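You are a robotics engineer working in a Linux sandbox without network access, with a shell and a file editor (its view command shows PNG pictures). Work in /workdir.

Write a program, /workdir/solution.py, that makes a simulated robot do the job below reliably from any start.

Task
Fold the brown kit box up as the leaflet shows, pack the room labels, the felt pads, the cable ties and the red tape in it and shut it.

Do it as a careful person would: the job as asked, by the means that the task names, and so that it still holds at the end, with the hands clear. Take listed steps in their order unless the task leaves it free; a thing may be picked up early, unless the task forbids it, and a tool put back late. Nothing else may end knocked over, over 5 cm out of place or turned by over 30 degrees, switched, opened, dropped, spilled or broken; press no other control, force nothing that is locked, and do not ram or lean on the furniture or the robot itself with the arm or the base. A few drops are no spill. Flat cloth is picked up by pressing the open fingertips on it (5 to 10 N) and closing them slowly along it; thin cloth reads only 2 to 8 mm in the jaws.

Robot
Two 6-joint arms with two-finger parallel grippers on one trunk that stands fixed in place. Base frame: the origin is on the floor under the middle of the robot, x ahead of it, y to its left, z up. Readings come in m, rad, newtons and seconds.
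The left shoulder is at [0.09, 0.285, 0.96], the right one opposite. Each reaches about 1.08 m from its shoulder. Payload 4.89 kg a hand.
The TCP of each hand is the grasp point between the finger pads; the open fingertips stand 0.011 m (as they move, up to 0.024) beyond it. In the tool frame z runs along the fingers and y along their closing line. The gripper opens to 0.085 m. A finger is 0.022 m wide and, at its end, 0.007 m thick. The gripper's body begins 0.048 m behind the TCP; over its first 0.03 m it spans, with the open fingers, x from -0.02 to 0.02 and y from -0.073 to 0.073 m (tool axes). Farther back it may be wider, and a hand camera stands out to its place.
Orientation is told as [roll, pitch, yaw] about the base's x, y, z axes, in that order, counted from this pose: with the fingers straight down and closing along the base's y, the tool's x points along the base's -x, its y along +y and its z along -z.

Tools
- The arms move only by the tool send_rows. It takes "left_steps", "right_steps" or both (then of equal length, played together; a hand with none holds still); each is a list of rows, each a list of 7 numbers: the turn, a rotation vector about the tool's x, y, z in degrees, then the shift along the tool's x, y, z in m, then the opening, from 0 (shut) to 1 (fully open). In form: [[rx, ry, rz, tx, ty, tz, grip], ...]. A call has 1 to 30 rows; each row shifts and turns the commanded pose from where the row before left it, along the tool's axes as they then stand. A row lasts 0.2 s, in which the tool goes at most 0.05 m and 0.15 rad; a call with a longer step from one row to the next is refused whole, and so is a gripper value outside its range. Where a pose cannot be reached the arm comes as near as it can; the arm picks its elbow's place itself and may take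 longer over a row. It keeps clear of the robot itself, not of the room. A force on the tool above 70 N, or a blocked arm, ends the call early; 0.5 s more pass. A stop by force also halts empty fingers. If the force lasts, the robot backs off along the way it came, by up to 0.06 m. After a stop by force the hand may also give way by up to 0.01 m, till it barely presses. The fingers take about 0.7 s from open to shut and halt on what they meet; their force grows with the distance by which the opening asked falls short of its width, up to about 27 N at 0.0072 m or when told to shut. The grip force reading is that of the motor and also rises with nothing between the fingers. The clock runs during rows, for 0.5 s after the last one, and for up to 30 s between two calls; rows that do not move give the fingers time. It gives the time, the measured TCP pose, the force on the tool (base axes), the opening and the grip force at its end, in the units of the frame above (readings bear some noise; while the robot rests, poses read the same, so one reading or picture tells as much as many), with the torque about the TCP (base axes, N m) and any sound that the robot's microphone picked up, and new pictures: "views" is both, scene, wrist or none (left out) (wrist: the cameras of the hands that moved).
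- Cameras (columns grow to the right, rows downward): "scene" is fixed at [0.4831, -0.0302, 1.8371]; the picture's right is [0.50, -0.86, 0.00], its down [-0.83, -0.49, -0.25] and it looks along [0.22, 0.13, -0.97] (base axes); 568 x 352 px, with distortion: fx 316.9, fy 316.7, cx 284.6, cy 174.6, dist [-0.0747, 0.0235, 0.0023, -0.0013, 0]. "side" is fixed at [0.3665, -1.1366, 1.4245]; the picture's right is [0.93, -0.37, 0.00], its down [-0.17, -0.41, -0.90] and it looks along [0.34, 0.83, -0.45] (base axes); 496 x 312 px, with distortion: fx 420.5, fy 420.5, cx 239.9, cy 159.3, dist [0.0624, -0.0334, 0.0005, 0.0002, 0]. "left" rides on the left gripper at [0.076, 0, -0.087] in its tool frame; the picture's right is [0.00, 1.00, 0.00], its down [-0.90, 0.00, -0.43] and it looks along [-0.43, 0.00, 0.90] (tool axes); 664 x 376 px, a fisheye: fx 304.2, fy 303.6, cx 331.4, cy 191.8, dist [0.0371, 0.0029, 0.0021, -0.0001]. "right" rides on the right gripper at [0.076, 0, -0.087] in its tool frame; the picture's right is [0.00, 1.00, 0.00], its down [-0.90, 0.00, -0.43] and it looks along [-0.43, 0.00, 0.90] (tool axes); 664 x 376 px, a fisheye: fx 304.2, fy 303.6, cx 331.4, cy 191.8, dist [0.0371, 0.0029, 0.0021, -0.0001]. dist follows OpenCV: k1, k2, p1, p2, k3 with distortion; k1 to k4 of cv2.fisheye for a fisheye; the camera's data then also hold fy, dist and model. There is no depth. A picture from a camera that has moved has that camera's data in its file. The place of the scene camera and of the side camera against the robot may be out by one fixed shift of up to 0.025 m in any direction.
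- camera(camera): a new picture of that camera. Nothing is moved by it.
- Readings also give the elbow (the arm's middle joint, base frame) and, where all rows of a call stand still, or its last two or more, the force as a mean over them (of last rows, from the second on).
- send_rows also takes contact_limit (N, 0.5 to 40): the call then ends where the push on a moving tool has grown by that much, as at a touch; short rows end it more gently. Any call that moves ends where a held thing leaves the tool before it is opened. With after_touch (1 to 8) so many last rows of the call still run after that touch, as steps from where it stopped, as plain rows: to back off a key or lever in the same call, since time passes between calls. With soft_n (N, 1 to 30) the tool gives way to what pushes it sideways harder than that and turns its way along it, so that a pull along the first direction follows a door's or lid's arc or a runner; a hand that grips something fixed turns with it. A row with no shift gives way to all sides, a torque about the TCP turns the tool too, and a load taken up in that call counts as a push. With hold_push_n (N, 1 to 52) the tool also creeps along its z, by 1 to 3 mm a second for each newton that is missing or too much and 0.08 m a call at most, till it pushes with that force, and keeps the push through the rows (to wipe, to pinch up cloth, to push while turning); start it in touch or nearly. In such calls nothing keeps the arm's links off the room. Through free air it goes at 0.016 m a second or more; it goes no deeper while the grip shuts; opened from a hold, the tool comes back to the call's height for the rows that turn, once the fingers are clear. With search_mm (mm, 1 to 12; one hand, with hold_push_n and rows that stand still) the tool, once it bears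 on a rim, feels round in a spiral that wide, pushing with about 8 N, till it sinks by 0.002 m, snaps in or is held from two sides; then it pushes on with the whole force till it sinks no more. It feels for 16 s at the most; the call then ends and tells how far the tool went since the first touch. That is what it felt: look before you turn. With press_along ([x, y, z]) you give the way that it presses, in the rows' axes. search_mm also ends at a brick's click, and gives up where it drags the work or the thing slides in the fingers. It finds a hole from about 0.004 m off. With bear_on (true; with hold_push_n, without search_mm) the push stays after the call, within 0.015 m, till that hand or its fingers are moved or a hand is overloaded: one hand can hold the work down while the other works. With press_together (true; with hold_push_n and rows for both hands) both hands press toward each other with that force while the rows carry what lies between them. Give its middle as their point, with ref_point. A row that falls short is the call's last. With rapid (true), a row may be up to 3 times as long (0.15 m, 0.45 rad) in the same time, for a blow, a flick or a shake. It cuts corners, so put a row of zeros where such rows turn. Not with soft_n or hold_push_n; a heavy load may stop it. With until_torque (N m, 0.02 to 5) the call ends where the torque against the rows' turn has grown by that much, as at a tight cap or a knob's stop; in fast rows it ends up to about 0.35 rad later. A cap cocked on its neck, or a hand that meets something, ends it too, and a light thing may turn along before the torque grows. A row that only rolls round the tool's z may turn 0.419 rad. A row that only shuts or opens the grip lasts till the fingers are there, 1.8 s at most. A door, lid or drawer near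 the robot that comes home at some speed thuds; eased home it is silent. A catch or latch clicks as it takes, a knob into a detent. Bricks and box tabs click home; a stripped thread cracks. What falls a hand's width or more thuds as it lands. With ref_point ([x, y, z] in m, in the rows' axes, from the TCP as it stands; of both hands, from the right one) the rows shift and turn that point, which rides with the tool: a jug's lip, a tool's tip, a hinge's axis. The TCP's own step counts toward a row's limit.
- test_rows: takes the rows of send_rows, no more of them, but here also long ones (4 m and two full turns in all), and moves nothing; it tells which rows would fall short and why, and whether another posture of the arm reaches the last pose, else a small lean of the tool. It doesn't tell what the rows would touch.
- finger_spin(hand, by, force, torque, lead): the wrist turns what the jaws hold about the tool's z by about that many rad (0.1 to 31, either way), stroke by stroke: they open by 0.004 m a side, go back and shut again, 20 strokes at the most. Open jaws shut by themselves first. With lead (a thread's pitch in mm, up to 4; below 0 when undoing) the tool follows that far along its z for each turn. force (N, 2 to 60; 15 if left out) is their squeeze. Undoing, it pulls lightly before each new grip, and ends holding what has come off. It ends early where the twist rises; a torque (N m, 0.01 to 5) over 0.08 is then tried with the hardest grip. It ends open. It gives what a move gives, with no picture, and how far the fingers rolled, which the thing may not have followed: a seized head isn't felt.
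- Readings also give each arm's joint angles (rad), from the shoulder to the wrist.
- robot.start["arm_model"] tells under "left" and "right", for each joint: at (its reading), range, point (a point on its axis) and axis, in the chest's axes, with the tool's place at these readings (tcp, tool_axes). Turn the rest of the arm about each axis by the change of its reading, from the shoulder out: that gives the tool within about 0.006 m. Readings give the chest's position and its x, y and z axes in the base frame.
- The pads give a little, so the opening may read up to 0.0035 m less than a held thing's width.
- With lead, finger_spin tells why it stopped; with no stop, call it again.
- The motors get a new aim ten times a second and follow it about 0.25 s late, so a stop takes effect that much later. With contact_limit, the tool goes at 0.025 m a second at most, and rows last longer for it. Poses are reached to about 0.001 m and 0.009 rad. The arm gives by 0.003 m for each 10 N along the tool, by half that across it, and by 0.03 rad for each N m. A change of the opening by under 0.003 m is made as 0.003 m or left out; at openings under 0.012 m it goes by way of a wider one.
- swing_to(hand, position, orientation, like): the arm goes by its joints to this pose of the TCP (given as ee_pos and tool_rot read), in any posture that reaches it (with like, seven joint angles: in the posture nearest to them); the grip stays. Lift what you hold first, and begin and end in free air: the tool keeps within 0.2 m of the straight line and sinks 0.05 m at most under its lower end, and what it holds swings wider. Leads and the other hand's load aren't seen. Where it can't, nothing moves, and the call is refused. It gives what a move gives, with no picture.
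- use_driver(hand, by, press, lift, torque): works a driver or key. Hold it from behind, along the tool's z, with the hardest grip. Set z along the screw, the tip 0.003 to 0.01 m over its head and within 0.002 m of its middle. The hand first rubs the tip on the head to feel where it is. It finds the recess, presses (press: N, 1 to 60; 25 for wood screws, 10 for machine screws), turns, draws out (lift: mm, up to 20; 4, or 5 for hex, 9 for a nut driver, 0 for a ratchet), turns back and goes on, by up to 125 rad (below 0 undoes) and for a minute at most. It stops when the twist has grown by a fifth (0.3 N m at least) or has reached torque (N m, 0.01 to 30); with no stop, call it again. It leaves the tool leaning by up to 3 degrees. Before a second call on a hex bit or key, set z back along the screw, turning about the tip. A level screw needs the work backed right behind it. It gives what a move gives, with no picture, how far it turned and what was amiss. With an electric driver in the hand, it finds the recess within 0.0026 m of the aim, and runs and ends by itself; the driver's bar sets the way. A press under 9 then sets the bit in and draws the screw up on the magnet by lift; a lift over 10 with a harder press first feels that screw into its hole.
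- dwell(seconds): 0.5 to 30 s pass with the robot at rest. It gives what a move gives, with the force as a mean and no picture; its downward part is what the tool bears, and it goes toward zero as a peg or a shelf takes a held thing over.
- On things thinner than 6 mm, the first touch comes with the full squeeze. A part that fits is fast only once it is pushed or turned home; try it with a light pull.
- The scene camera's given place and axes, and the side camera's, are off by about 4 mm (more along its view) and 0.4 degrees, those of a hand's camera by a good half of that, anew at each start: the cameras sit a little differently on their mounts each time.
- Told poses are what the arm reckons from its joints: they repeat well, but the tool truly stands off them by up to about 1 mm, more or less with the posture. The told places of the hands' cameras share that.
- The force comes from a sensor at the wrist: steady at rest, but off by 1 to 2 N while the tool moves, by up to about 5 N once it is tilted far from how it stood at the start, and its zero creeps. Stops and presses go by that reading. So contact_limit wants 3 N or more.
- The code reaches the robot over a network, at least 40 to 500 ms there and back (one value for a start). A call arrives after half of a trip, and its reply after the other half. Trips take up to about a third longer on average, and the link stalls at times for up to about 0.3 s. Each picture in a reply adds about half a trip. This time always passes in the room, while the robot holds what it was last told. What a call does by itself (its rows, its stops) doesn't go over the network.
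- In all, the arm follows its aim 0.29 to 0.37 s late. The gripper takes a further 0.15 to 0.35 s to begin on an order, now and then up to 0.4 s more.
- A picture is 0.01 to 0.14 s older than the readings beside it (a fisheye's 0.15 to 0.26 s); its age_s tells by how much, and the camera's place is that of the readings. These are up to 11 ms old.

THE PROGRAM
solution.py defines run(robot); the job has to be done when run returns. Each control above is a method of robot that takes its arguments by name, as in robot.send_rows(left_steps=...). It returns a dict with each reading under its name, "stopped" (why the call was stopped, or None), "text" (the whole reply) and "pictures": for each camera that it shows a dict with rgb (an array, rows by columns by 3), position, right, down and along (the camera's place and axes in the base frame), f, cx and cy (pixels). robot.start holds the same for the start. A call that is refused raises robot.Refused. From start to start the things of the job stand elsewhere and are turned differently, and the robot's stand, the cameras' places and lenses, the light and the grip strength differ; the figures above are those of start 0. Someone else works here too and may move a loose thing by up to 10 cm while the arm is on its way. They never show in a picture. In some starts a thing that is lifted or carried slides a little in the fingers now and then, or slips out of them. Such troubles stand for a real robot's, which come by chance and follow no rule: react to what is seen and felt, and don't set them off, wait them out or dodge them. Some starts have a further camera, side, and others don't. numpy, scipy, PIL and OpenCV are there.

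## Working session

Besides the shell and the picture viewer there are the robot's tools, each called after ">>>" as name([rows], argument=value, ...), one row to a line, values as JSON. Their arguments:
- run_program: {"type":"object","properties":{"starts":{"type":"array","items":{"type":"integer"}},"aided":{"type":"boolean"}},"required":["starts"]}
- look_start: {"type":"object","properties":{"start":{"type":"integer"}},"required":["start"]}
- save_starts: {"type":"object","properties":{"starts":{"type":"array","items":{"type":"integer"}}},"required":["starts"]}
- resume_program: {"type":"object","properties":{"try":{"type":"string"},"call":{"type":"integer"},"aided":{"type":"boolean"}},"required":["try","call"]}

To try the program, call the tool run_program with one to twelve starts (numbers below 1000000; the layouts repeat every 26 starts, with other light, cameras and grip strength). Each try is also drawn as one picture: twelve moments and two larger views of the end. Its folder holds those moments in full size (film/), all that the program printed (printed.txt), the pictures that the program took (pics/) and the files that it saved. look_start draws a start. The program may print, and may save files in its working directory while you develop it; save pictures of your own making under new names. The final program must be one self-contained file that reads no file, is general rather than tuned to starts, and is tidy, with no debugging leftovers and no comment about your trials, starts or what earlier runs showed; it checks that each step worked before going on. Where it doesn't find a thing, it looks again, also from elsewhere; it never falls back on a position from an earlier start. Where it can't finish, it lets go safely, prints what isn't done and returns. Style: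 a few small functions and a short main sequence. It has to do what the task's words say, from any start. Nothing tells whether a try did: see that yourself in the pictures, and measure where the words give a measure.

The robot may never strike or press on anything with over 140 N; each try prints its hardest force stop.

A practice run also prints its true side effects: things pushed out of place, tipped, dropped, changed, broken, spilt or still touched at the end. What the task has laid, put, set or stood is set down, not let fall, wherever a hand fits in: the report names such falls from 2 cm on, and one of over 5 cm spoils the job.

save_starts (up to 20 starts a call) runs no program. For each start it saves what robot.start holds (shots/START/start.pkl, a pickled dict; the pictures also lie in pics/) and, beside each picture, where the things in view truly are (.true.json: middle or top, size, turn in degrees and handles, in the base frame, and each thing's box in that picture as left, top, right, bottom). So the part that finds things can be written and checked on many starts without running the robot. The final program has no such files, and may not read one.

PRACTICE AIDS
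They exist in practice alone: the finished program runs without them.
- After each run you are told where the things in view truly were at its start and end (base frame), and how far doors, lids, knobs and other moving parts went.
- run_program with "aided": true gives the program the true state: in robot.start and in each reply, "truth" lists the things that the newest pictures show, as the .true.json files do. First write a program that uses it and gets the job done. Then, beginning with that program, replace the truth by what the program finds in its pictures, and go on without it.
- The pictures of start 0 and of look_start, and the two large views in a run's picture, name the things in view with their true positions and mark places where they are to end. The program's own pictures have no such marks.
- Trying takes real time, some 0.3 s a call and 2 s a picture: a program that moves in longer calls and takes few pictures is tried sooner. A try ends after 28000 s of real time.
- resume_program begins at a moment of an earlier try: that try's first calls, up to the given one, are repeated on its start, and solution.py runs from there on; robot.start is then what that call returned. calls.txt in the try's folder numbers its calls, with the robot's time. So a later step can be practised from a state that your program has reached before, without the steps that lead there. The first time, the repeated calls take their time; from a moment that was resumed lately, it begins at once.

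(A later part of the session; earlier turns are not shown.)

>>> run_program(starts=[117,120,143,146,130,131,132,134], aided=true)

```text
start 117: the program ran to its end; ended at 833 s after 297 calls; force stops 0; side effects: none; picture: runs/048_start117/film.png
truly, at the start (base frame, m): brown kit box middle [0.791, 0.053, 0.741], turned 160.0 degrees; room labels middle [0.933, 0.397, 0.753], turned -84.0 degrees; brown kit box inside top [0.791, 0.052, 0.743], turned 160.0 degrees; felt pads middle [0.869, 0.338, 0.754], turned -92.0 degrees; cable ties middle [0.739, 0.371, 0.753], turned -85.0 degrees; red tape middle [0.804, 0.399, 0.753], turned -87.0 degrees; brown kit box right lid wing middle [0.607, -0.121, 0.741], turned to 0.0 degrees (shut 90.0, open 0.0); brown kit box right back ear middle [0.636, -0.01, 0.741], turned to 0.0 degrees (shut 90.0, open 0.0); brown kit box lid middle [0.715, -0.157, 0.741], turned to -0.0 degrees (shut 90.0, open 0.0); brown kit box lid flap middle [0.68, -0.255, 0.741], turned to 0.0 degrees (shut 90.0, open 0.0); brown kit box back wall middle [0.752, -0.054, 0.741], turned to -0.0 degrees (shut 90.0, open 0.0); brown kit box right side middle [0.675, 0.096, 0.741], turned to -0.0 degrees (shut 90.0, open 0.0); brown kit box right front ear middle [0.713, 0.201, 0.741], turned to -0.0 degrees (shut 90.0, open 0.0); brown kit box left lid wing middle [0.821, -0.198, 0.741], turned to 0.0 degrees (shut 90.0, open 0.0); brown kit box left back ear middle [0.869, -0.095, 0.741], turned to 0.0 degrees (shut 90.0, open 0.0); goods tray middle [0.839, 0.366, 0.746], turned -87.0 degrees
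truly, at the end (base frame, m): brown kit box middle [0.732, -0.043, 0.741], turned 180.0 degrees; room labels middle [0.693, -0.072, 0.752], turned -1.0 degrees; brown kit box inside top [0.732, -0.044, 0.743], turned 180.0 degrees; felt pads middle [0.771, -0.07, 0.753], turned -1.0 degrees; cable ties middle [0.694, -0.014, 0.752], turned -1.0 degrees; red tape middle [0.768, -0.011, 0.752], turned 127.0 degrees; brown kit box right lid wing middle [0.64, -0.045, 0.775], turned to 90.7 degrees (shut 90.0, open 0.0); brown kit box wall top middle [0.732, 0.041, 0.797], turned to 89.5 degrees (shut 90.0, open 0.0); brown kit box right side middle [0.635, -0.042, 0.769], turned to 89.3 degrees (shut 90.0, open 0.0); brown kit box lid middle [0.732, -0.05, 0.796], turned to 92.5 degrees (shut 90.0, open 0.0); brown kit box right front ear middle [0.665, 0.041, 0.769], turned to 89.6 degrees (shut 90.0, open 0.0); brown kit box lid flap middle [0.732, 0.033, 0.773], turned to 86.0 degrees (shut 90.0, open 0.0); brown kit box inner wall middle [0.732, 0.038, 0.769], turned to 91.0 degrees (shut 90.0, open 0.0); brown kit box front wall middle [0.732, 0.044, 0.769], turned to 89.5 degrees (shut 90.0, open 0.0); brown kit box right back ear middle [0.663, -0.125, 0.769], turned to 89.5 degrees (shut 90.0, open 0.0); brown kit box back wall middle [0.731, -0.13, 0.769], turned to 87.7 degrees (shut 90.0, open 0.0)
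truly, parts that move: brown kit box right lid wing turns from 90 (shut) to 0 (open) degrees: 0 at the start, 0 to 153 on the way, 90.7 at the end; brown kit box right back ear turns from 90 (shut) to 0 (open) degrees: 0 at the start, -27.9 to 147.1 on the way, 89.5 at the end; brown kit box lid turns from 90 (shut) to 0 (open) degrees: -0 at the start, -1.4 to 92.5 on the way, 92.5 at the end; brown kit box lid flap turns from 90 (shut) to 0 (open) degrees: 0 at the start, -0.8 to 104.7 on the way, 86 at the end; brown kit box back wall turns from 90 (shut) to 0 (open) degrees: -0 at the start, -0.3 to 90.4 on the way, 87.7 at the end; brown kit box right side turns from 90 (shut) to 0 (open) degrees: -0 at the start, -0 to 146.8 on the way, 89.3 at the end; brown kit box right front ear turns from 90 (shut) to 0 (open) degrees: -0 at the start, -27.9 to 148.2 on the way, 89.6 at the end; brown kit box left lid wing turns from 90 (shut) to 0 (open) degrees: 0 at the start, 0 to 151.7 on the way, 89.9 at the end
The box is folded, packed and shut.

start 120: the program ran to its end; ended at 813 s after 293 calls; force stops 0; side effects: none; picture: runs/048_start120/film.png
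truly, at the start (base frame, m): brown kit box middle [0.788, -0.033, 0.741], turned 164.0 degrees; room labels middle [0.777, 0.51, 0.753], turned -10.0 degrees; brown kit box inside top [0.787, -0.034, 0.743], turned 164.0 degrees; felt pads middle [0.815, 0.432, 0.754], turned -18.0 degrees; cable ties middle [0.746, 0.317, 0.753], turned -11.0 degrees; red tape middle [0.738, 0.388, 0.753], turned -13.0 degrees; brown kit box right back ear middle [0.637, -0.106, 0.741], turned to 0.0 degrees (shut 90.0, open 0.0); brown kit box right side middle [0.669, 0.002, 0.741], turned to -0.0 degrees (shut 90.0, open 0.0); goods tray middle [0.779, 0.412, 0.746], turned -13.0 degrees; brown kit box right lid wing middle [0.615, -0.218, 0.741], turned to 0.0 degrees (shut 90.0, open 0.0); brown kit box right front ear middle [0.701, 0.11, 0.741], turned to -0.0 degrees (shut 90.0, open 0.0); brown kit box back wall middle [0.756, -0.142, 0.741], turned to -0.0 degrees (shut 90.0, open 0.0); brown kit box lid middle [0.725, -0.247, 0.741], turned to -0.0 degrees (shut 90.0, open 0.0); brown kit box front wall middle [0.82, 0.077, 0.741], turned to -0.0 degrees (shut 90.0, open 0.0); brown kit box wall top middle [0.829, 0.106, 0.741], turned to -0.0 degrees (shut 90.0, open 0.0)
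truly, at the end (base frame, m): brown kit box middle [0.733, -0.044, 0.741], turned 179.0 degrees; room labels middle [0.695, -0.074, 0.752], turned 0.0 degrees; brown kit box inside top [0.733, -0.046, 0.743], turned 179.0 degrees; felt pads middle [0.773, -0.072, 0.753], turned 0.0 degrees; cable ties middle [0.695, -0.016, 0.752], turned -1.0 degrees; red tape middle [0.769, -0.012, 0.752], turned -139.0 degrees; brown kit box right lid wing middle [0.641, -0.047, 0.775], turned to 90.2 degrees (shut 90.0, open 0.0); brown kit box wall top middle [0.734, 0.039, 0.797], turned to 89.1 degrees (shut 90.0, open 0.0); brown kit box right side middle [0.636, -0.043, 0.769], turned to 89.3 degrees (shut 90.0, open 0.0); brown kit box lid middle [0.733, -0.052, 0.796], turned to 92.5 degrees (shut 90.0, open 0.0); brown kit box right front ear middle [0.667, 0.04, 0.769], turned to 89.6 degrees (shut 90.0, open 0.0); brown kit box lid flap middle [0.734, 0.031, 0.773], turned to 86.1 degrees (shut 90.0, open 0.0); brown kit box inner wall middle [0.734, 0.036, 0.77], turned to 91.4 degrees (shut 90.0, open 0.0); brown kit box front wall middle [0.735, 0.042, 0.769], turned to 89.5 degrees (shut 90.0, open 0.0); brown kit box right back ear middle [0.665, -0.127, 0.769], turned to 89.5 degrees (shut 90.0, open 0.0); brown kit box back wall middle [0.732, -0.132, 0.769], turned to 87.7 degrees (shut 90.0, open 0.0)
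truly, parts that move: brown kit box right back ear turns from 90 (shut) to 0 (open) degrees: 0 at the start, -27.9 to 147.1 on the way, 89.5 at the end; brown kit box right side turns from 90 (shut) to 0 (open) degrees: -0 at the start, -0 to 146.7 on the way, 89.3 at the end; brown kit box right lid wing turns from 90 (shut) to 0 (open) degrees: 0 at the start, 0 to 152.3 on the way, 90.2 at the end; brown kit box right front ear turns from 90 (shut) to 0 (open) degrees: -0 at the start, -27.9 to 146.9 on the way, 89.6 at the end; brown kit box back wall turns from 90 (shut) to 0 (open) degrees: -0 at the start, -0 to 90.4 on the way, 87.7 at the end; brown kit box lid turns from 90 (shut) to 0 (open) degrees: -0 at the start, -1.3 to 92.5 on the way, 92.5 at the end; brown kit box front wall turns from 90 (shut) to 0 (open) degrees: -0 at the start, -0.1 to 90.7 on the way, 89.5 at the end; brown kit box wall top turns from 90 (shut) to 0 (open) degrees: -0 at the start, -2.1 to 91.9 on the way, 89.1 at the end
The box is folded, packed and shut.

start 143: the program ran to its end; ended at 874 s after 295 calls; force stops 0; side effects: none; picture: runs/048_start143/film.png
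truly, at the start (base frame, m): brown kit box middle [0.791, 0.053, 0.741], turned 160.0 degrees; room labels middle [0.933, 0.397, 0.753], turned -84.0 degrees; brown kit box inside top [0.791, 0.052, 0.743], turned 160.0 degrees; felt pads middle [0.869, 0.338, 0.754], turned -92.0 degrees; cable ties middle [0.739, 0.371, 0.753], turned -85.0 degrees; red tape middle [0.804, 0.399, 0.753], turned -87.0 degrees; brown kit box right lid wing middle [0.607, -0.121, 0.741], turned to 0.0 degrees (shut 90.0, open 0.0); brown kit box right back ear middle [0.636, -0.01, 0.741], turned to 0.0 degrees (shut 90.0, open 0.0); brown kit box lid middle [0.715, -0.157, 0.741], turned to -0.0 degrees (shut 90.0, open 0.0); brown kit box lid flap middle [0.68, -0.255, 0.741], turned to 0.0 degrees (shut 90.0, open 0.0); brown kit box back wall middle [0.752, -0.054, 0.741], turned to -0.0 degrees (shut 90.0, open 0.0); brown kit box right side middle [0.675, 0.096, 0.741], turned to -0.0 degrees (shut 90.0, open 0.0); brown kit box left lid wing middle [0.821, -0.198, 0.741], turned to 0.0 degrees (shut 90.0, open 0.0)
truly, at the end (base frame, m): brown kit box middle [0.735, -0.04, 0.741], turned 180.0 degrees; room labels middle [0.696, -0.069, 0.752], turned -1.0 degrees; brown kit box inside top [0.735, -0.042, 0.743], turned 180.0 degrees; felt pads middle [0.774, -0.068, 0.753], turned 0.0 degrees; cable ties middle [0.697, -0.011, 0.752], turned 0.0 degrees; red tape middle [0.769, -0.007, 0.752], turned -179.0 degrees; brown kit box right lid wing middle [0.643, -0.044, 0.775], turned to 89.9 degrees (shut 90.0, open 0.0); brown kit box wall top middle [0.735, 0.043, 0.797], turned to 88.8 degrees (shut 90.0, open 0.0); brown kit box right side middle [0.638, -0.04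, 0.769], turned to 89.3 degrees (shut 90.0, open 0.0); brown kit box lid middle [0.735, -0.048, 0.796], turned to 92.4 degrees (shut 90.0, open 0.0); brown kit box right front ear middle [0.668, 0.043, 0.769], turned to 89.6 degrees (shut 90.0, open 0.0); brown kit box lid flap middle [0.735, 0.035, 0.773], turned to 86.1 degrees (shut 90.0, open 0.0); brown kit box inner wall middle [0.735, 0.04, 0.77], turned to 91.6 degrees (shut 90.0, open 0.0); brown kit box front wall middle [0.735, 0.046, 0.769], turned to 89.5 degrees (shut 90.0, open 0.0); brown kit box right back ear middle [0.667, -0.124, 0.769], turned to 89.5 degrees (shut 90.0, open 0.0); brown kit box back wall middle [0.734, -0.128, 0.769], turned to 87.7 degrees (shut 90.0, open 0.0)
truly, parts that move: brown kit box right lid wing turns from 90 (shut) to 0 (open) degrees: 0 at the start, 0 to 151.8 on the way, 89.9 at the end; brown kit box right back ear turns from 90 (shut) to 0 (open) degrees: 0 at the start, -27.9 to 146.9 on the way, 89.5 at the end; brown kit box lid turns from 90 (shut) to 0 (open) degrees: -0 at the start, -1.1 to 92.5 on the way, 92.4 at the end; brown kit box lid flap turns from 90 (shut) to 0 (open) degrees: 0 at the start, -1.7 to 104.1 on the way, 86.1 at the end; brown kit box back wall turns from 90 (shut) to 0 (open) degrees: -0 at the start, -0 to 90.4 on the way, 87.7 at the end; brown kit box right side turns from 90 (shut) to 0 (open) degrees: -0 at the start, -0 to 146.8 on the way, 89.3 at the end; brown kit box left lid wing turns from 90 (shut) to 0 (open) degrees: 0 at the start, 0 to 152.1 on the way, 90.1 at the end; brown kit box right front ear turns from 90 (shut) to 0 (open) degrees: -0 at the start, -27.9 to 148.1 on the way, 89.6 at the end
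The box is folded, packed and shut.

start 146: the program ran to its end; ended at 904 s after 294 calls; force stops 0; side effects: none; picture: runs/048_start146/film.png
truly, at the start (base frame, m): brown kit box middle [0.788, -0.033, 0.741], turned 164.0 degrees; room labels middle [0.777, 0.51, 0.753], turned -10.0 degrees; brown kit box inside top [0.787, -0.034, 0.743], turned 164.0 degrees; felt pads middle [0.815, 0.432, 0.754], turned -18.0 degrees; cable ties middle [0.746, 0.317, 0.753], turned -11.0 degrees; red tape middle [0.738, 0.388, 0.753], turned -13.0 degrees; brown kit box right back ear middle [0.637, -0.106, 0.741], turned to 0.0 degrees (shut 90.0, open 0.0); brown kit box right lid wing middle [0.615, -0.218, 0.741], turned to 0.0 degrees (shut 90.0, open 0.0); brown kit box right side middle [0.669, 0.002, 0.741], turned to -0.0 degrees (shut 90.0, open 0.0); brown kit box back wall middle [0.756, -0.142, 0.741], turned to -0.0 degrees (shut 90.0, open 0.0); brown kit box lid middle [0.725, -0.247, 0.741], turned to -0.0 degrees (shut 90.0, open 0.0); brown kit box lid flap middle [0.696, -0.347, 0.741], turned to 0.0 degrees (shut 90.0, open 0.0); brown kit box right front ear middle [0.701, 0.11, 0.741], turned to -0.0 degrees (shut 90.0, open 0.0); goods tray middle [0.779, 0.412, 0.746], turned -13.0 degrees; brown kit box left lid wing middle [0.833, -0.282, 0.741], turned to 0.0 degrees (shut 90.0, open 0.0); brown kit box left back ear middle [0.875, -0.176, 0.741], turned to 0.0 degrees (shut 90.0, open 0.0)
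truly, at the end (base frame, m): brown kit box middle [0.735, -0.045, 0.741], turned 179.0 degrees; room labels middle [0.696, -0.072, 0.752], turned -1.0 degrees; brown kit box inside top [0.735, -0.046, 0.743], turned 179.0 degrees; felt pads middle [0.774, -0.072, 0.753], turned -1.0 degrees; cable ties middle [0.698, -0.015, 0.752], turned -1.0 degrees; red tape middle [0.77, -0.012, 0.752], turned -175.0 degrees; brown kit box right lid wing middle [0.644, -0.047, 0.775], turned to 91.3 degrees (shut 90.0, open 0.0); brown kit box right side middle [0.638, -0.043, 0.769], turned to 89.3 degrees (shut 90.0, open 0.0); brown kit box wall top middle [0.737, 0.039, 0.797], turned to 88.9 degrees (shut 90.0, open 0.0); brown kit box lid middle [0.735, -0.052, 0.796], turned to 92.4 degrees (shut 90.0, open 0.0); brown kit box right front ear middle [0.669, 0.04, 0.769], turned to 89.6 degrees (shut 90.0, open 0.0); brown kit box lid flap middle [0.737, 0.031, 0.773], turned to 86.1 degrees (shut 90.0, open 0.0); brown kit box inner wall middle [0.737, 0.035, 0.77], turned to 91.5 degrees (shut 90.0, open 0.0); brown kit box front wall middle [0.737, 0.042, 0.769], turned to 89.5 degrees (shut 90.0, open 0.0); brown kit box right back ear middle [0.666, -0.127, 0.769], turned to 89.5 degrees (shut 90.0, open 0.0); brown kit box back wall middle [0.734, -0.132, 0.769], turned to 87.7 degrees (shut 90.0, open 0.0)
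truly, parts that move: brown kit box right back ear turns from 90 (shut) to 0 (open) degrees: 0 at the start, -27.9 to 150.6 on the way, 89.5 at the end; brown kit box right lid wing turns from 90 (shut) to 0 (open) degrees: 0 at the start, 0 to 154 on the way, 91.3 at the end; brown kit box right side turns from 90 (shut) to 0 (open) degrees: -0 at the start, -0 to 146.9 on the way, 89.3 at the end; brown kit box back wall turns from 90 (shut) to 0 (open) degrees: -0 at the start, -0 to 90.5 on the way, 87.7 at the end; brown kit box lid turns from 90 (shut) to 0 (open) degrees: -0 at the start, -0.9 to 92.5 on the way, 92.4 at the end; brown kit box lid flap turns from 90 (shut) to 0 (open) degrees: 0 at the start, -1.5 to 107.9 on the way, 86.1 at the end; brown kit box right front ear turns from 90 (shut) to 0 (open) degrees: -0 at the start, -27.9 to 147.1 on the way, 89.6 at the end; brown kit box left lid wing turns from 90 (shut) to 0 (open) degrees: 0 at the start, 0 to 152 on the way, 90.2 at the end
The box is folded, packed and shut.

start 130: the program ran to its end; ended at 833 s after 290 calls; force stops 0; side effects: none; picture: runs/048_start130/film.png
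truly, at the start (base frame, m): brown kit box middle [0.773, -0.065, 0.741], turned 152.0 degrees; room labels middle [0.895, 0.31, 0.753], turned -87.0 degrees; brown kit box inside top [0.772, -0.066, 0.743], turned 152.0 degrees; felt pads middle [0.828, 0.255, 0.754], turned -95.0 degrees; cable ties middle [0.7, 0.295, 0.753], turned -88.0 degrees; red tape middle [0.767, 0.32, 0.753], turned -90.0 degrees; brown kit box right back ear middle [0.61, -0.105, 0.741], turned to 0.0 degrees (shut 90.0, open 0.0); brown kit box right lid wing middle [0.565, -0.21, 0.741], turned to 0.0 degrees (shut 90.0, open 0.0); brown kit box right side middle [0.663, -0.006, 0.741], turned to 0.0 degrees (shut 90.0, open 0.0); brown kit box back wall middle [0.718, -0.165, 0.741], turned to -0.0 degrees (shut 90.0, open 0.0); brown kit box lid middle [0.666, -0.261, 0.741], turned to -0.0 degrees (shut 90.0, open 0.0); brown kit box right front ear middle [0.717, 0.093, 0.741], turned to -0.0 degrees (shut 90.0, open 0.0); brown kit box lid flap middle [0.617, -0.353, 0.741], turned to 0.0 degrees (shut 90.0, open 0.0); brown kit box front wall middle [0.827, 0.036, 0.741], turned to -0.0 degrees (shut 90.0, open 0.0); brown kit box left back ear middle [0.828, -0.223, 0.741], turned to 0.0 degrees (shut 90.0, open 0.0); brown kit box left lid wing middle [0.764, -0.318, 0.741], turned to 0.0 degrees (shut 90.0, open 0.0)
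truly, at the end (base frame, m): brown kit box middle [0.711, -0.041, 0.741], turned 179.0 degrees; room labels middle [0.672, -0.069, 0.752], turned 0.0 degrees; brown kit box inside top [0.711, -0.042, 0.743], turned 179.0 degrees; felt pads middle [0.749, -0.069, 0.753], turned 0.0 degrees; cable ties middle [0.673, -0.012, 0.752], turned -1.0 degrees; red tape middle [0.747, -0.006, 0.752], turned -112.0 degrees; brown kit box right lid wing middle [0.619, -0.044, 0.775], turned to 90.4 degrees (shut 90.0, open 0.0); brown kit box wall top middle [0.712, 0.043, 0.797], turned to 89.2 degrees (shut 90.0, open 0.0); brown kit box right side middle [0.614, -0.04, 0.769], turned to 89.3 degrees (shut 90.0, open 0.0); brown kit box lid middle [0.711, -0.048, 0.796], turned to 92.4 degrees (shut 90.0, open 0.0); brown kit box right front ear middle [0.645, 0.043, 0.769], turned to 89.6 degrees (shut 90.0, open 0.0); brown kit box lid flap middle [0.712, 0.035, 0.773], turned to 86.1 degrees (shut 90.0, open 0.0); brown kit box inner wall middle [0.712, 0.039, 0.77], turned to 91.3 degrees (shut 90.0, open 0.0); brown kit box front wall middle [0.712, 0.046, 0.769], turned to 89.5 degrees (shut 90.0, open 0.0); brown kit box right back ear middle [0.643, -0.124, 0.769], turned to 89.5 degrees (shut 90.0, open 0.0); brown kit box back wall middle [0.71, -0.128, 0.769], turned to 87.7 degrees (shut 90.0, open 0.0)
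truly, parts that move: brown kit box right back ear turns from 90 (shut) to 0 (open) degrees: 0 at the start, -27.9 to 146 on the way, 89.5 at the end; brown kit box right lid wing turns from 90 (shut) to 0 (open) degrees: 0 at the start, 0 to 152.4 on the way, 90.4 at the end; brown kit box right side turns from 90 (shut) to 0 (open) degrees: 0 at the start, 0 to 146.7 on the way, 89.3 at the end; brown kit box back wall turns from 90 (shut) to 0 (open) degrees: -0 at the start, -0.1 to 90.5 on the way, 87.7 at the end; brown kit box lid turns from 90 (shut) to 0 (open) degrees: -0 at the start, -1.1 to 92.5 on the way, 92.4 at the end; brown kit box right front ear turns from 90 (shut) to 0 (open) degrees: -0 at the start, -27.9 to 146.2 on the way, 89.6 at the end; brown kit box lid flap turns from 90 (shut) to 0 (open) degrees: 0 at the start, -1.4 to 108.1 on the way, 86.1 at the end; brown kit box front wall turns from 90 (shut) to 0 (open) degrees: -0 at the start, -0.1 to 90.8 on the way, 89.5 at the end
The box is folded, packed and shut.

start 131: the program ran to its end; ended at 868 s after 300 calls; force stops 0; side effects: none; picture: runs/048_start131/film.png
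truly, at the start (base frame, m): brown kit box middle [0.831, 0.005, 0.741], turned 179.0 degrees; room labels middle [0.89, 0.394, 0.753], turned -89.0 degrees; brown kit box inside top [0.831, 0.004, 0.743], turned 179.0 degrees; felt pads middle [0.821, 0.341, 0.754], turned -97.0 degrees; cable ties middle [0.694, 0.386, 0.753], turned -90.0 degrees; red tape middle [0.762, 0.408, 0.753], turned -92.0 degrees; brown kit box right back ear middle [0.706, -0.106, 0.741], turned to 0.0 degrees (shut 90.0, open 0.0); brown kit box right lid wing middle [0.715, -0.22, 0.741], turned to 0.0 degrees (shut 90.0, open 0.0); brown kit box right side middle [0.707, 0.007, 0.741], turned to 0.0 degrees (shut 90.0, open 0.0); brown kit box back wall middle [0.83, -0.109, 0.741], turned to -0.0 degrees (shut 90.0, open 0.0); brown kit box lid middle [0.828, -0.218, 0.741], turned to 0.0 degrees (shut 90.0, open 0.0); brown kit box lid flap middle [0.827, -0.322, 0.741], turned to 0.0 degrees (shut 90.0, open 0.0); brown kit box right front ear middle [0.708, 0.119, 0.741], turned to -0.0 degrees (shut 90.0, open 0.0); brown kit box left lid wing middle [0.942, -0.223, 0.741], turned to 0.0 degrees (shut 90.0, open 0.0); brown kit box left back ear middle [0.954, -0.108, 0.741], turned to 0.0 degrees (shut 90.0, open 0.0); brown kit box front wall middle [0.832, 0.12, 0.741], turned to -0.0 degrees (shut 90.0, open 0.0)
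truly, at the end (base frame, m): brown kit box middle [0.699, -0.048, 0.741], turned 179.0 degrees; room labels middle [0.66, -0.077, 0.752], turned -1.0 degrees; brown kit box inside top [0.699, -0.05, 0.743], turned 179.0 degrees; felt pads middle [0.737, -0.077, 0.753], turned 179.0 degrees; cable ties middle [0.661, -0.019, 0.752], turned -1.0 degrees; red tape middle [0.734, -0.019, 0.752], turned 128.0 degrees; brown kit box right lid wing middle [0.607, -0.05, 0.775], turned to 90.4 degrees (shut 90.0, open 0.0); brown kit box wall top middle [0.7, 0.035, 0.797], turned to 89.3 degrees (shut 90.0, open 0.0); brown kit box right side middle [0.603, -0.047, 0.769], turned to 89.9 degrees (shut 90.0, open 0.0); brown kit box lid middle [0.699, -0.055, 0.796], turned to 92.5 degrees (shut 90.0, open 0.0); brown kit box right front ear middle [0.633, 0.036, 0.769], turned to 89.6 degrees (shut 90.0, open 0.0); brown kit box lid flap middle [0.7, 0.028, 0.773], turned to 86.1 degrees (shut 90.0, open 0.0); brown kit box inner wall middle [0.7, 0.032, 0.77], turned to 91.2 degrees (shut 90.0, open 0.0); brown kit box front wall middle [0.7, 0.039, 0.769], turned to 89.5 degrees (shut 90.0, open 0.0); brown kit box right back ear middle [0.631, -0.131, 0.769], turned to 89.5 degrees (shut 90.0, open 0.0); brown kit box back wall middle [0.698, -0.136, 0.769], turned to 87.7 degrees (shut 90.0, open 0.0)
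truly, parts that move: brown kit box right back ear turns from 90 (shut) to 0 (open) degrees: 0 at the start, -27.9 to 146.3 on the way, 89.5 at the end; brown kit box right lid wing turns from 90 (shut) to 0 (open) degrees: 0 at the start, 0 to 152.3 on the way, 90.4 at the end; brown kit box right side turns from 90 (shut) to 0 (open) degrees: 0 at the start, 0 to 146.8 on the way, 89.9 at the end; brown kit box back wall turns from 90 (shut) to 0 (open) degrees: -0 at the start, -0.1 to 90.5 on the way, 87.7 at the end; brown kit box lid turns from 90 (shut) to 0 (open) degrees: 0 at the start, -1.6 to 92.5 on the way, 92.5 at the end; brown kit box lid flap turns from 90 (shut) to 0 (open) degrees: 0 at the start, -1.2 to 105.8 on the way, 86.1 at the end; brown kit box right front ear turns from 90 (shut) to 0 (open) degrees: -0 at the start, -27.9 to 147.6 on the way, 89.6 at the end; brown kit box left lid wing turns from 90 (shut) to 0 (open) degrees: 0 at the start, 0 to 152.1 on the way, 90.2 at the end
The box is folded, packed and shut.

start 132: the program ran to its end; ended at 859 s after 308 calls; force stops 0; side effects: none; picture: runs/048_start132/film.png
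truly, at the start (base frame, m): brown kit box middle [0.763, -0.087, 0.741], turned 165.0 degrees; room labels middle [0.864, 0.357, 0.753], turned -81.0 degrees; brown kit box inside top [0.762, -0.089, 0.743], turned 165.0 degrees; felt pads middle [0.803, 0.295, 0.754], turned -89.0 degrees; cable ties middle [0.672, 0.322, 0.753], turned -82.0 degrees; red tape middle [0.736, 0.353, 0.753], turned -84.0 degrees; brown kit box right side middle [0.643, -0.054, 0.741], turned to 0.0 degrees (shut 90.0, open 0.0); brown kit box right back ear middle [0.613, -0.163, 0.741], turned to 0.0 degrees (shut 90.0, open 0.0); brown kit box right front ear middle [0.673, 0.054, 0.741], turned to -0.0 degrees (shut 90.0, open 0.0); brown kit box right lid wing middle [0.593, -0.276, 0.741], turned to 0.0 degrees (shut 90.0, open 0.0); brown kit box back wall middle [0.732, -0.197, 0.741], turned to -0.0 degrees (shut 90.0, open 0.0); brown kit box front wall middle [0.793, 0.023, 0.741], turned to -0.0 degrees (shut 90.0, open 0.0); brown kit box lid middle [0.703, -0.302, 0.741], turned to 0.0 degrees (shut 90.0, open 0.0); brown kit box wall top middle [0.801, 0.053, 0.741], turned to -0.0 degrees (shut 90.0, open 0.0); brown kit box inner wall middle [0.809, 0.082, 0.741], turned to -0.0 degrees (shut 90.0, open 0.0); brown kit box left side middle [0.882, -0.12, 0.741], turned to 0.0 degrees (shut 90.0, open 0.0)
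truly, at the end (base frame, m): brown kit box middle [0.712, -0.049, 0.741], turned 178.0 degrees; room labels middle [0.671, -0.077, 0.752], turned -1.0 degrees; brown kit box inside top [0.712, -0.051, 0.743], turned 178.0 degrees; felt pads middle [0.749, -0.077, 0.753], turned -2.0 degrees; cable ties middle [0.674, -0.019, 0.752], turned -2.0 degrees; red tape middle [0.748, -0.018, 0.752], turned -138.0 degrees; brown kit box right lid wing middle [0.621, -0.05, 0.775], turned to 90.9 degrees (shut 90.0, open 0.0); brown kit box wall top middle [0.715, 0.034, 0.797], turned to 89.2 degrees (shut 90.0, open 0.0); brown kit box right side middle [0.615, -0.046, 0.769], turned to 89.3 degrees (shut 90.0, open 0.0); brown kit box lid middle [0.712, -0.057, 0.796], turned to 92.4 degrees (shut 90.0, open 0.0); brown kit box right front ear middle [0.648, 0.036, 0.769], turned to 89.6 degrees (shut 90.0, open 0.0); brown kit box lid flap middle [0.715, 0.026, 0.773], turned to 86.1 degrees (shut 90.0, open 0.0); brown kit box inner wall middle [0.715, 0.031, 0.77], turned to 91.2 degrees (shut 90.0, open 0.0); brown kit box front wall middle [0.715, 0.037, 0.769], turned to 89.5 degrees (shut 90.0, open 0.0); brown kit box right back ear middle [0.642, -0.131, 0.769], turned to 89.5 degrees (shut 90.0, open 0.0); brown kit box back wall middle [0.709, -0.137, 0.769], turned to 87.7 degrees (shut 90.0, open 0.0)
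truly, parts that move: brown kit box right side turns from 90 (shut) to 0 (open) degrees: 0 at the start, 0 to 146.6 on the way, 89.3 at the end; brown kit box right back ear turns from 90 (shut) to 0 (open) degrees: 0 at the start, -27.9 to 145.9 on the way, 89.5 at the end; brown kit box right front ear turns from 90 (shut) to 0 (open) degrees: -0 at the start, -27.9 to 147.7 on the way, 89.6 at the end; brown kit box right lid wing turns from 90 (shut) to 0 (open) degrees: 0 at the start, 0 to 153.4 on the way, 90.9 at the end; brown kit box back wall turns from 90 (shut) to 0 (open) degrees: -0 at the start, -0.2 to 90.5 on the way, 87.7 at the end; brown kit box front wall turns from 90 (shut) to 0 (open) degrees: -0 at the start, -0.1 to 91 on the way, 89.5 at the end; brown kit box lid turns from 90 (shut) to 0 (open) degrees: 0 at the start, -0.9 to 92.5 on the way, 92.4 at the end; brown kit box wall top turns from 90 (shut) to 0 (open) degrees: -0 at the start, -1.2 to 91.4 on the way, 89.2 at the end
The box is folded, packed and shut.

start 134: the program ran to its end; ended at 922 s after 299 calls; force stops 0; side effects: none; picture: runs/048_start134/film.png
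truly, at the start (base frame, m): brown kit box middle [0.788, -0.102, 0.741], turned -156.0 degrees; room labels middle [0.889, 0.337, 0.753], turned -93.0 degrees; brown kit box inside top [0.789, -0.104, 0.743], turned -156.0 degrees; felt pads middle [0.816, 0.289, 0.754], turned -101.0 degrees; cable ties middle [0.693, 0.341, 0.753], turned -94.0 degrees; red tape middle [0.762, 0.359, 0.753], turned -96.0 degrees; brown kit box right front ear middle [0.629, -0.05, 0.741], turned to -0.0 degrees (shut 90.0, open 0.0); brown kit box right side middle [0.675, -0.153, 0.741], turned to 0.0 degrees (shut 90.0, open 0.0); brown kit box wall top middle [0.729, 0.03, 0.741], turned to -0.0 degrees (shut 90.0, open 0.0); brown kit box front wall middle [0.741, 0.002, 0.741], turned to -0.0 degrees (shut 90.0, open 0.0); brown kit box inner wall middle [0.716, 0.058, 0.741], turned to 0.0 degrees (shut 90.0, open 0.0); brown kit box right back ear middle [0.722, -0.256, 0.741], turned to 0.0 degrees (shut 90.0, open 0.0); brown kit box back wall middle [0.835, -0.206, 0.741], turned to -0.0 degrees (shut 90.0, open 0.0); brown kit box left front ear middle [0.855, 0.052, 0.741], turned to -0.0 degrees (shut 90.0, open 0.0)
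truly, at the end (base frame, m): brown kit box middle [0.711, -0.036, 0.741], turned -180.0 degrees; room labels middle [0.674, -0.065, 0.752], turned 1.0 degrees; brown kit box inside top [0.711, -0.038, 0.743], turned -180.0 degrees; felt pads middle [0.75, -0.062, 0.753], turned -180.0 degrees; cable ties middle [0.673, -0.007, 0.752], turned 1.0 degrees; red tape middle [0.746, -0.001, 0.752], turned 120.0 degrees; brown kit box right lid wing middle [0.62, -0.04, 0.775], turned to 91.1 degrees (shut 90.0, open 0.0); brown kit box right side middle [0.614, -0.037, 0.769], turned to 89.3 degrees (shut 90.0, open 0.0); brown kit box wall top middle [0.711, 0.048, 0.797], turned to 89.4 degrees (shut 90.0, open 0.0); brown kit box lid middle [0.711, -0.043, 0.796], turned to 92.5 degrees (shut 90.0, open 0.0); brown kit box right front ear middle [0.643, 0.047, 0.769], turned to 89.6 degrees (shut 90.0, open 0.0); brown kit box lid flap middle [0.711, 0.04, 0.773], turned to 86.1 degrees (shut 90.0, open 0.0); brown kit box inner wall middle [0.711, 0.044, 0.769], turned to 91.0 degrees (shut 90.0, open 0.0); brown kit box front wall middle [0.711, 0.051, 0.769], turned to 89.5 degrees (shut 90.0, open 0.0); brown kit box right back ear middle [0.644, -0.12, 0.769], turned to 89.5 degrees (shut 90.0, open 0.0); brown kit box back wall middle [0.712, -0.124, 0.769], turned to 87.7 degrees (shut 90.0, open 0.0)
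truly, parts that move: brown kit box right front ear turns from 90 (shut) to 0 (open) degrees: -0 at the start, -27.9 to 147.3 on the way, 89.6 at the end; brown kit box right side turns from 90 (shut) to 0 (open) degrees: 0 at the start, 0 to 146.9 on the way, 89.3 at the end; brown kit box wall top turns from 90 (shut) to 0 (open) degrees: -0 at the start, -0 to 91.8 on the way, 89.4 at the end; brown kit box front wall turns from 90 (shut) to 0 (open) degrees: -0 at the start, -0.1 to 90.8 on the way, 89.5 at the end; brown kit box inner wall turns from 90 (shut) to 0 (open) degrees: 0 at the start, 0 to 122.5 on the way, 91 at the end; brown kit box right back ear turns from 90 (shut) to 0 (open) degrees: 0 at the start, -27.9 to 146.8 on the way, 89.5 at the end; brown kit box back wall turns from 90 (shut) to 0 (open) degrees: -0 at the start, -0.3 to 90.5 on the way, 87.7 at the end; brown kit box left front ear turns from 90 (shut) to 0 (open) degrees: -0 at the start, -25.7 to 146.7 on the way, 89.6 at the end
The box is folded, packed and shut.
```

```bash
cd /workdir; dev/sm 048; cat src/[a-z]_*.py > solution.py; cp solution.py dev/clean_048.py; cp -r src dev/src_048
```

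```text
== runs/048_start117 297 833.3 s camera
== runs/048_start120 293 813.1 s camera
   c181 t502 fold_wing left | v24 r  err [ 0.7  4.3 -0.3] FLAP=42/52
   c181 t502 fold_wing left | v25 r  err [1.1 4.5 0.5] FLAP=39/52 LW=92/90
   c190 t537 fold_wing right | v26 r  err [1.2 4.4 0.2] FLAP=38/52 RW=93/91
   c197 t569 fold_flap | v27 r  err [1.  4.6 0.3] FLAP=47/58
== runs/048_start130 290 832.5 s camera
   c178 t513 fold_wing left | v24 r  err [1.3 3.3 0.1] FLAP=43/52 RBE=90/85
   c178 t513 fold_wing left | v25 r  err [ 0.6  4.3 -0. ] FLAP=41/52 RBE=90/85 LW=92/90
   c187 t549 fold_wing right | v26 r  err [ 0.6  3.7 -0.5] FLAP=40/52 RW=93/91 RBE=90/85
   c194 t582 fold_flap | v27 r  err [ 1.2  4.1 -0.5] FLAP=48/59 RBE=90/85
== runs/048_start131 300 868.1 s camera
   c184 t531 fold_wing left | v24 r  err [-2.9 -0.1  1. ] LBE=90/83
   c184 t531 fold_wing left | v25 r  err [-2.7  1.1  0.8] FLAP=46/52 LW=93/91 LBE=90/83
   c200 t599 fold_flap | v27 r  err [-2.8  1.7  0.2] FLAP=51/58 LBE=90/83
   c206 t615 open_lid | v28 r  err [-3.6 -0.4  1.1] BW=-2/1 LBE=90/83
== runs/048_start132 308 859.1 s camera
== runs/048_start134 299 921.4 s camera
   c190 t594 fold_wing right | v26 r  err [ 0.5  3.2 -0.4] FLAP=42/52 RW=95/92
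   c197 t629 fold_flap | v27 r  err [ 0.6  3.  -0.4] FLAP=51/59
== runs/048_start143 295 873.5 s camera
   c181 t538 fold_wing left | v25 r  err [-1.2  2.7  0.4] FLAP=46/52 LW=92/91
   c190 t574 fold_wing right | v26 r  err [-0.8  2.7 -0.2] FLAP=46/52 RW=93/91
   c197 t608 fold_flap | v27 r  err [-1.2  2.9 -0.1] FLAP=51/57
== runs/048_start146 294 903.6 s camera
   c180 t555 fold_wing left | v24 r  err [ 1.2  3.6 -0.2] FLAP=44/52
   c180 t555 fold_wing left | v25 r  err [ 0.7  3.7 -0.3] FLAP=43/52 LW=92/91
   c189 t592 fold_wing right | v26 r  err [0.8 3.6 0.3] FLAP=42/52 RW=92/92
   c196 t627 fold_flap | v27 r  err [0.9 3.4 0.3] FLAP=51/59
```

>>> run_program(starts=[1000,1001])

```text
start 1000: the program ran to its end; ended at 844 s after 309 calls; force stops 0; side effects: none; picture: runs/049_start1000/film.png
truly, at the start (base frame, m): brown kit box middle [0.803, 0.038, 0.741], turned 179.0 degrees; room labels middle [0.792, 0.48, 0.753], turned 1.0 degrees; brown kit box inside top [0.803, 0.036, 0.743], turned 179.0 degrees; felt pads middle [0.844, 0.411, 0.754], turned -7.0 degrees; cable ties middle [0.799, 0.285, 0.753], turned 0.0 degrees; red tape middle [0.776, 0.353, 0.753], turned -2.0 degrees; brown kit box right back ear middle [0.676, -0.072, 0.741], turned to 0.0 degrees (shut 90.0, open 0.0); brown kit box right lid wing middle [0.684, -0.187, 0.741], turned to 0.0 degrees (shut 90.0, open 0.0); brown kit box right side middle [0.679, 0.04, 0.741], turned to 0.0 degrees (shut 90.0, open 0.0); brown kit box back wall middle [0.8, -0.077, 0.741], turned to -0.0 degrees (shut 90.0, open 0.0); brown kit box lid middle [0.798, -0.186, 0.741], turned to 0.0 degrees (shut 90.0, open 0.0); brown kit box right front ear middle [0.682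, 0.153, 0.741], turned to -0.0 degrees (shut 90.0, open 0.0); brown kit box lid flap middle [0.795, -0.29, 0.741], turned to 0.0 degrees (shut 90.0, open 0.0); brown kit box front wall middle [0.806, 0.152, 0.741], turned to -0.0 degrees (shut 90.0, open 0.0); brown kit box left back ear middle [0.924, -0.078, 0.741], turned to 0.0 degrees (shut 90.0, open 0.0); brown kit box left lid wing middle [0.911, -0.192, 0.741], turned to 0.0 degrees (shut 90.0, open 0.0)
truly, at the end (base frame, m): brown kit box middle [0.73, -0.044, 0.741], turned 178.0 degrees; room labels middle [0.69, -0.073, 0.752], turned -2.0 degrees; brown kit box inside top [0.73, -0.046, 0.743], turned 178.0 degrees; felt pads middle [0.768, -0.074, 0.753], turned -2.0 degrees; cable ties middle [0.693, -0.016, 0.752], turned -2.0 degrees; red tape middle [0.765, -0.014, 0.752], turned -115.0 degrees; brown kit box right lid wing middle [0.638, -0.045, 0.775], turned to 90.4 degrees (shut 90.0, open 0.0); brown kit box right side middle [0.633, -0.041, 0.769], turned to 89.3 degrees (shut 90.0, open 0.0); brown kit box wall top middle [0.732, 0.039, 0.797], turned to 88.5 degrees (shut 90.0, open 0.0); brown kit box lid middle [0.73, -0.051, 0.796], turned to 92.4 degrees (shut 90.0, open 0.0); brown kit box right front ear middle [0.665, 0.041, 0.769], turned to 89.6 degrees (shut 90.0, open 0.0); brown kit box lid flap middle [0.732, 0.032, 0.773], turned to 86.1 degrees (shut 90.0, open 0.0); brown kit box inner wall middle [0.732, 0.036, 0.77], turned to 92.0 degrees (shut 90.0, open 0.0); brown kit box front wall middle [0.732, 0.043, 0.769], turned to 89.5 degrees (shut 90.0, open 0.0); brown kit box right back ear middle [0.66, -0.126, 0.769], turned to 89.5 degrees (shut 90.0, open 0.0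); brown kit box back wall middle [0.727, -0.132, 0.769], turned to 87.7 degrees (shut 90.0, open 0.0)
truly, parts that move: brown kit box right back ear turns from 90 (shut) to 0 (open) degrees: 0 at the start, -27.9 to 146.9 on the way, 89.5 at the end; brown kit box right lid wing turns from 90 (shut) to 0 (open) degrees: 0 at the start, 0 to 152.6 on the way, 90.4 at the end; brown kit box right side turns from 90 (shut) to 0 (open) degrees: 0 at the start, 0 to 146.9 on the way, 89.3 at the end; brown kit box back wall turns from 90 (shut) to 0 (open) degrees: -0 at the start, -0 to 90.5 on the way, 87.7 at the end; brown kit box lid turns from 90 (shut) to 0 (open) degrees: 0 at the start, -1.1 to 92.5 on the way, 92.4 at the end; brown kit box right front ear turns from 90 (shut) to 0 (open) degrees: -0 at the start, -27.9 to 147.3 on the way, 89.6 at the end; brown kit box lid flap turns from 90 (shut) to 0 (open) degrees: 0 at the start, -1.1 to 105.3 on the way, 86.1 at the end; brown kit box front wall turns from 90 (shut) to 0 (open) degrees: -0 at the start, -0.1 to 90.9 on the way, 89.5 at the end
pack room labels: the room labels is not between the fingers
The box is folded, packed and shut.

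start 1001: the program ran to its end; ended at 910 s after 305 calls; force stops 0; side effects: none; picture: runs/049_start1001/film.png
truly, at the start (base frame, m): brown kit box middle [0.791, 0.053, 0.741], turned 160.0 degrees; room labels middle [0.933, 0.397, 0.753], turned -84.0 degrees; brown kit box inside top [0.791, 0.052, 0.743], turned 160.0 degrees; felt pads middle [0.869, 0.338, 0.754], turned -92.0 degrees; cable ties middle [0.739, 0.371, 0.753], turned -85.0 degrees; red tape middle [0.804, 0.399, 0.753], turned -87.0 degrees; brown kit box right lid wing middle [0.607, -0.121, 0.741], turned to 0.0 degrees (shut 90.0, open 0.0); brown kit box right back ear middle [0.636, -0.01, 0.741], turned to 0.0 degrees (shut 90.0, open 0.0); brown kit box lid middle [0.715, -0.157, 0.741], turned to -0.0 degrees (shut 90.0, open 0.0); brown kit box lid flap middle [0.68, -0.255, 0.741], turned to 0.0 degrees (shut 90.0, open 0.0); brown kit box back wall middle [0.752, -0.054, 0.741], turned to -0.0 degrees (shut 90.0, open 0.0); brown kit box right side middle [0.675, 0.096, 0.741], turned to -0.0 degrees (shut 90.0, open 0.0); brown kit box left lid wing middle [0.821, -0.198, 0.741], turned to 0.0 degrees (shut 90.0, open 0.0); brown kit box left back ear middle [0.869, -0.095, 0.741], turned to 0.0 degrees (shut 90.0, open 0.0)
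truly, at the end (base frame, m): brown kit box middle [0.735, -0.044, 0.741], turned 179.0 degrees; room labels middle [0.696, -0.074, 0.752], turned -1.0 degrees; brown kit box inside top [0.735, -0.046, 0.743], turned 179.0 degrees; felt pads middle [0.774, -0.074, 0.753], turned -1.0 degrees; cable ties middle [0.696, -0.016, 0.752], turned -2.0 degrees; red tape middle [0.77, -0.012, 0.752], turned -119.0 degrees; brown kit box right lid wing middle [0.643, -0.046, 0.775], turned to 90.2 degrees (shut 90.0, open 0.0); brown kit box wall top middle [0.737, 0.039, 0.797], turned to 88.5 degrees (shut 90.0, open 0.0); brown kit box right side middle [0.638, -0.042, 0.769], turned to 89.3 degrees (shut 90.0, open 0.0); brown kit box lid middle [0.735, -0.051, 0.796], turned to 92.4 degrees (shut 90.0, open 0.0); brown kit box right front ear middle [0.67, 0.041, 0.769], turned to 89.6 degrees (shut 90.0, open 0.0); brown kit box lid flap middle [0.737, 0.031, 0.773], turned to 86.1 degrees (shut 90.0, open 0.0); brown kit box inner wall middle [0.737, 0.036, 0.77], turned to 92.0 degrees (shut 90.0, open 0.0); brown kit box front wall middle [0.737, 0.043, 0.769], turned to 89.5 degrees (shut 90.0, open 0.0); brown kit box right back ear middle [0.666, -0.126, 0.769], turned to 89.5 degrees (shut 90.0, open 0.0); brown kit box back wall middle [0.733, -0.132, 0.769], turned to 87.7 degrees (shut 90.0, open 0.0)
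truly, parts that move: brown kit box right lid wing turns from 90 (shut) to 0 (open) degrees: 0 at the start, 0 to 152.2 on the way, 90.2 at the end; brown kit box right back ear turns from 90 (shut) to 0 (open) degrees: 0 at the start, -27.8 to 147.7 on the way, 89.5 at the end; brown kit box lid turns from 90 (shut) to 0 (open) degrees: -0 at the start, -1 to 92.5 on the way, 92.4 at the end; brown kit box lid flap turns from 90 (shut) to 0 (open) degrees: 0 at the start, -1.5 to 105.3 on the way, 86.1 at the end; brown kit box back wall turns from 90 (shut) to 0 (open) degrees: -0 at the start, -0 to 90.5 on the way, 87.7 at the end; brown kit box right side turns from 90 (shut) to 0 (open) degrees: -0 at the start, -0 to 146.3 on the way, 89.3 at the end; brown kit box left lid wing turns from 90 (shut) to 0 (open) degrees: 0 at the start, 0 to 152.1 on the way, 90.1 at the end; brown kit box left back ear turns from 90 (shut) to 0 (open) degrees: 0 at the start, -24.6 to 146.2 on the way, 89.5 at the end
pack room labels: the room labels is not between the fingers
The box is folded, packed and shut.
```

```bash
cd /workdir; ls runs/049_start1000 runs/049_start1000/pics | head -80; sed -n 240,275p runs/049_start1000/calls.txt; cat runs/049_start1000/printed.txt
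```

```text
runs/049_start1000:
calls.txt
film
film.png
pics
printed.txt
solution.py

runs/049_start1000/pics:
000_left.json
000_left.png
000_right.json
000_right.png
000_scene.json
000_scene.png
000_side.json
000_side.png
004_scene.json
004_scene.png
007_right.json
007_right.png
010_right.json
010_right.png
013_right.json
013_right.png
022_left.json
022_left.png
025_left.json
025_left.png
028_left.json
028_left.png
031_right.json
031_right.png
040_right.json
040_right.png
051_right.json
051_right.png
062_right.json
062_right.png
074_right.json
074_right.png
083_right.json
083_right.png
092_right.json
092_right.png
104_right.json
104_right.png
116_right.json
116_right.png
120_left.json
120_left.png
129_left.json
129_left.png
140_left.json
140_left.png
152_left.json
152_left.png
163_left.json
163_left.png
198_left.json
198_left.png
202_right.json
202_right.png
210_right.json
210_right.png
229_right.json
229_right.png
237_right.json
237_right.png
245_right.json
245_right.png
251_right.json
251_right.png
254_right.json
254_right.png
268_left.json
268_left.png
270_left.json
270_left.png
278_left.json
240 691.0 s send_rows
241 693.4 s send_rows
242 695.5 s send_rows
243 695.5 s camera
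244 700.3 s send_rows
245 700.4 s camera
246 702.7 s send_rows
247 705.9 s send_rows
248 709.0 s send_rows
249 710.6 s send_rows
250 712.5 s send_rows
251 714.5 s send_rows
252 714.6 s camera
253 717.1 s send_rows
254 717.2 s camera
255 719.7 s send_rows
256 722.9 s send_rows
257 725.2 s send_rows
258 729.4 s send_rows
259 732.1 s send_rows
260 734.4 s send_rows
261 736.4 s send_rows
262 736.5 s camera
263 740.3 s send_rows
264 740.4 s camera
265 743.4 s send_rows
266 743.5 s camera
267 746.0 s send_rows
268 749.2 s send_rows
269 751.5 s send_rows
270 755.1 s send_rows
271 757.9 s send_rows
272 760.3 s send_rows
273 762.4 s send_rows
274 762.4 s camera
275 765.3 s send_rows
pack room labels: the room labels is not between the fingers
The box is folded, packed and shut.
```

```bash
cd /workdir; ls runs/049_start1000/pics | grep png | tail -14; ls runs/049_start1001/pics | grep png | tail -14; sed -n 274,310p runs/049_start1000/calls.txt | tr '\n' ';'
```

```text
268_left.png
270_left.png
278_left.png
280_left.png
289_left.png
291_left.png
299_left.png
301_left.png
309_left.png
311_left.png
313_left.png
322_left.png
324_left.png
359_left.png
254_right.png
268_left.png
270_left.png
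278_left.png
280_left.png
289_left.png
291_left.png
298_left.png
301_left.png
309_left.png
311_left.png
320_left.png
322_left.png
357_left.png
274 762.4 s camera;275 765.3 s send_rows;276 765.4 s camera;277 770.8 s send_rows;278 774.3 s send_rows;279 777.7 s send_rows;280 779.4 s send_rows;281 783.0 s send_rows;282 785.0 s send_rows;283 786.9 s send_rows;284 791.1 s send_rows;285 792.8 s send_rows;286 794.6 s send_rows;287 796.1 s send_rows;288 797.3 s send_rows;289 798.6 s send_rows;290 799.8 s send_rows;291 801.2 s send_rows;292 802.7 s send_rows;293 804.1 s send_rows;294 806.8 s send_rows;295 808.4 s send_rows;296 810.5 s send_rows;297 813.1 s send_rows;298 814.5 s send_rows;299 816.0 s send_rows;300 817.4 s send_rows;301 819.0 s send_rows;302 820.4 s send_rows;303 821.9 s send_rows;304 832.4 s dwell;305 834.7 s send_rows;306 836.7 s send_rows;307 840.0 s send_rows;308 844.2 s send_rows;309 844.3 s camera;
```

```bash
cd /workdir; python3 -c "
from PIL import Image
ims=[Image.open(f'runs/049_start1000/pics/{n}_left.png') for n in (289,291,299,301)]+[Image.open(f'runs/049_start1001/pics/{n}_left.png') for n in (289,291,298,301)]
W=Image.new('RGB',(664*2,376*4))
for i,m in enumerate(ims): W.paste(m,(664*(i%2),376*(i//2)))
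W.resize((1000,1132)).save('view/a.png')"
```

```text
(no output)
```

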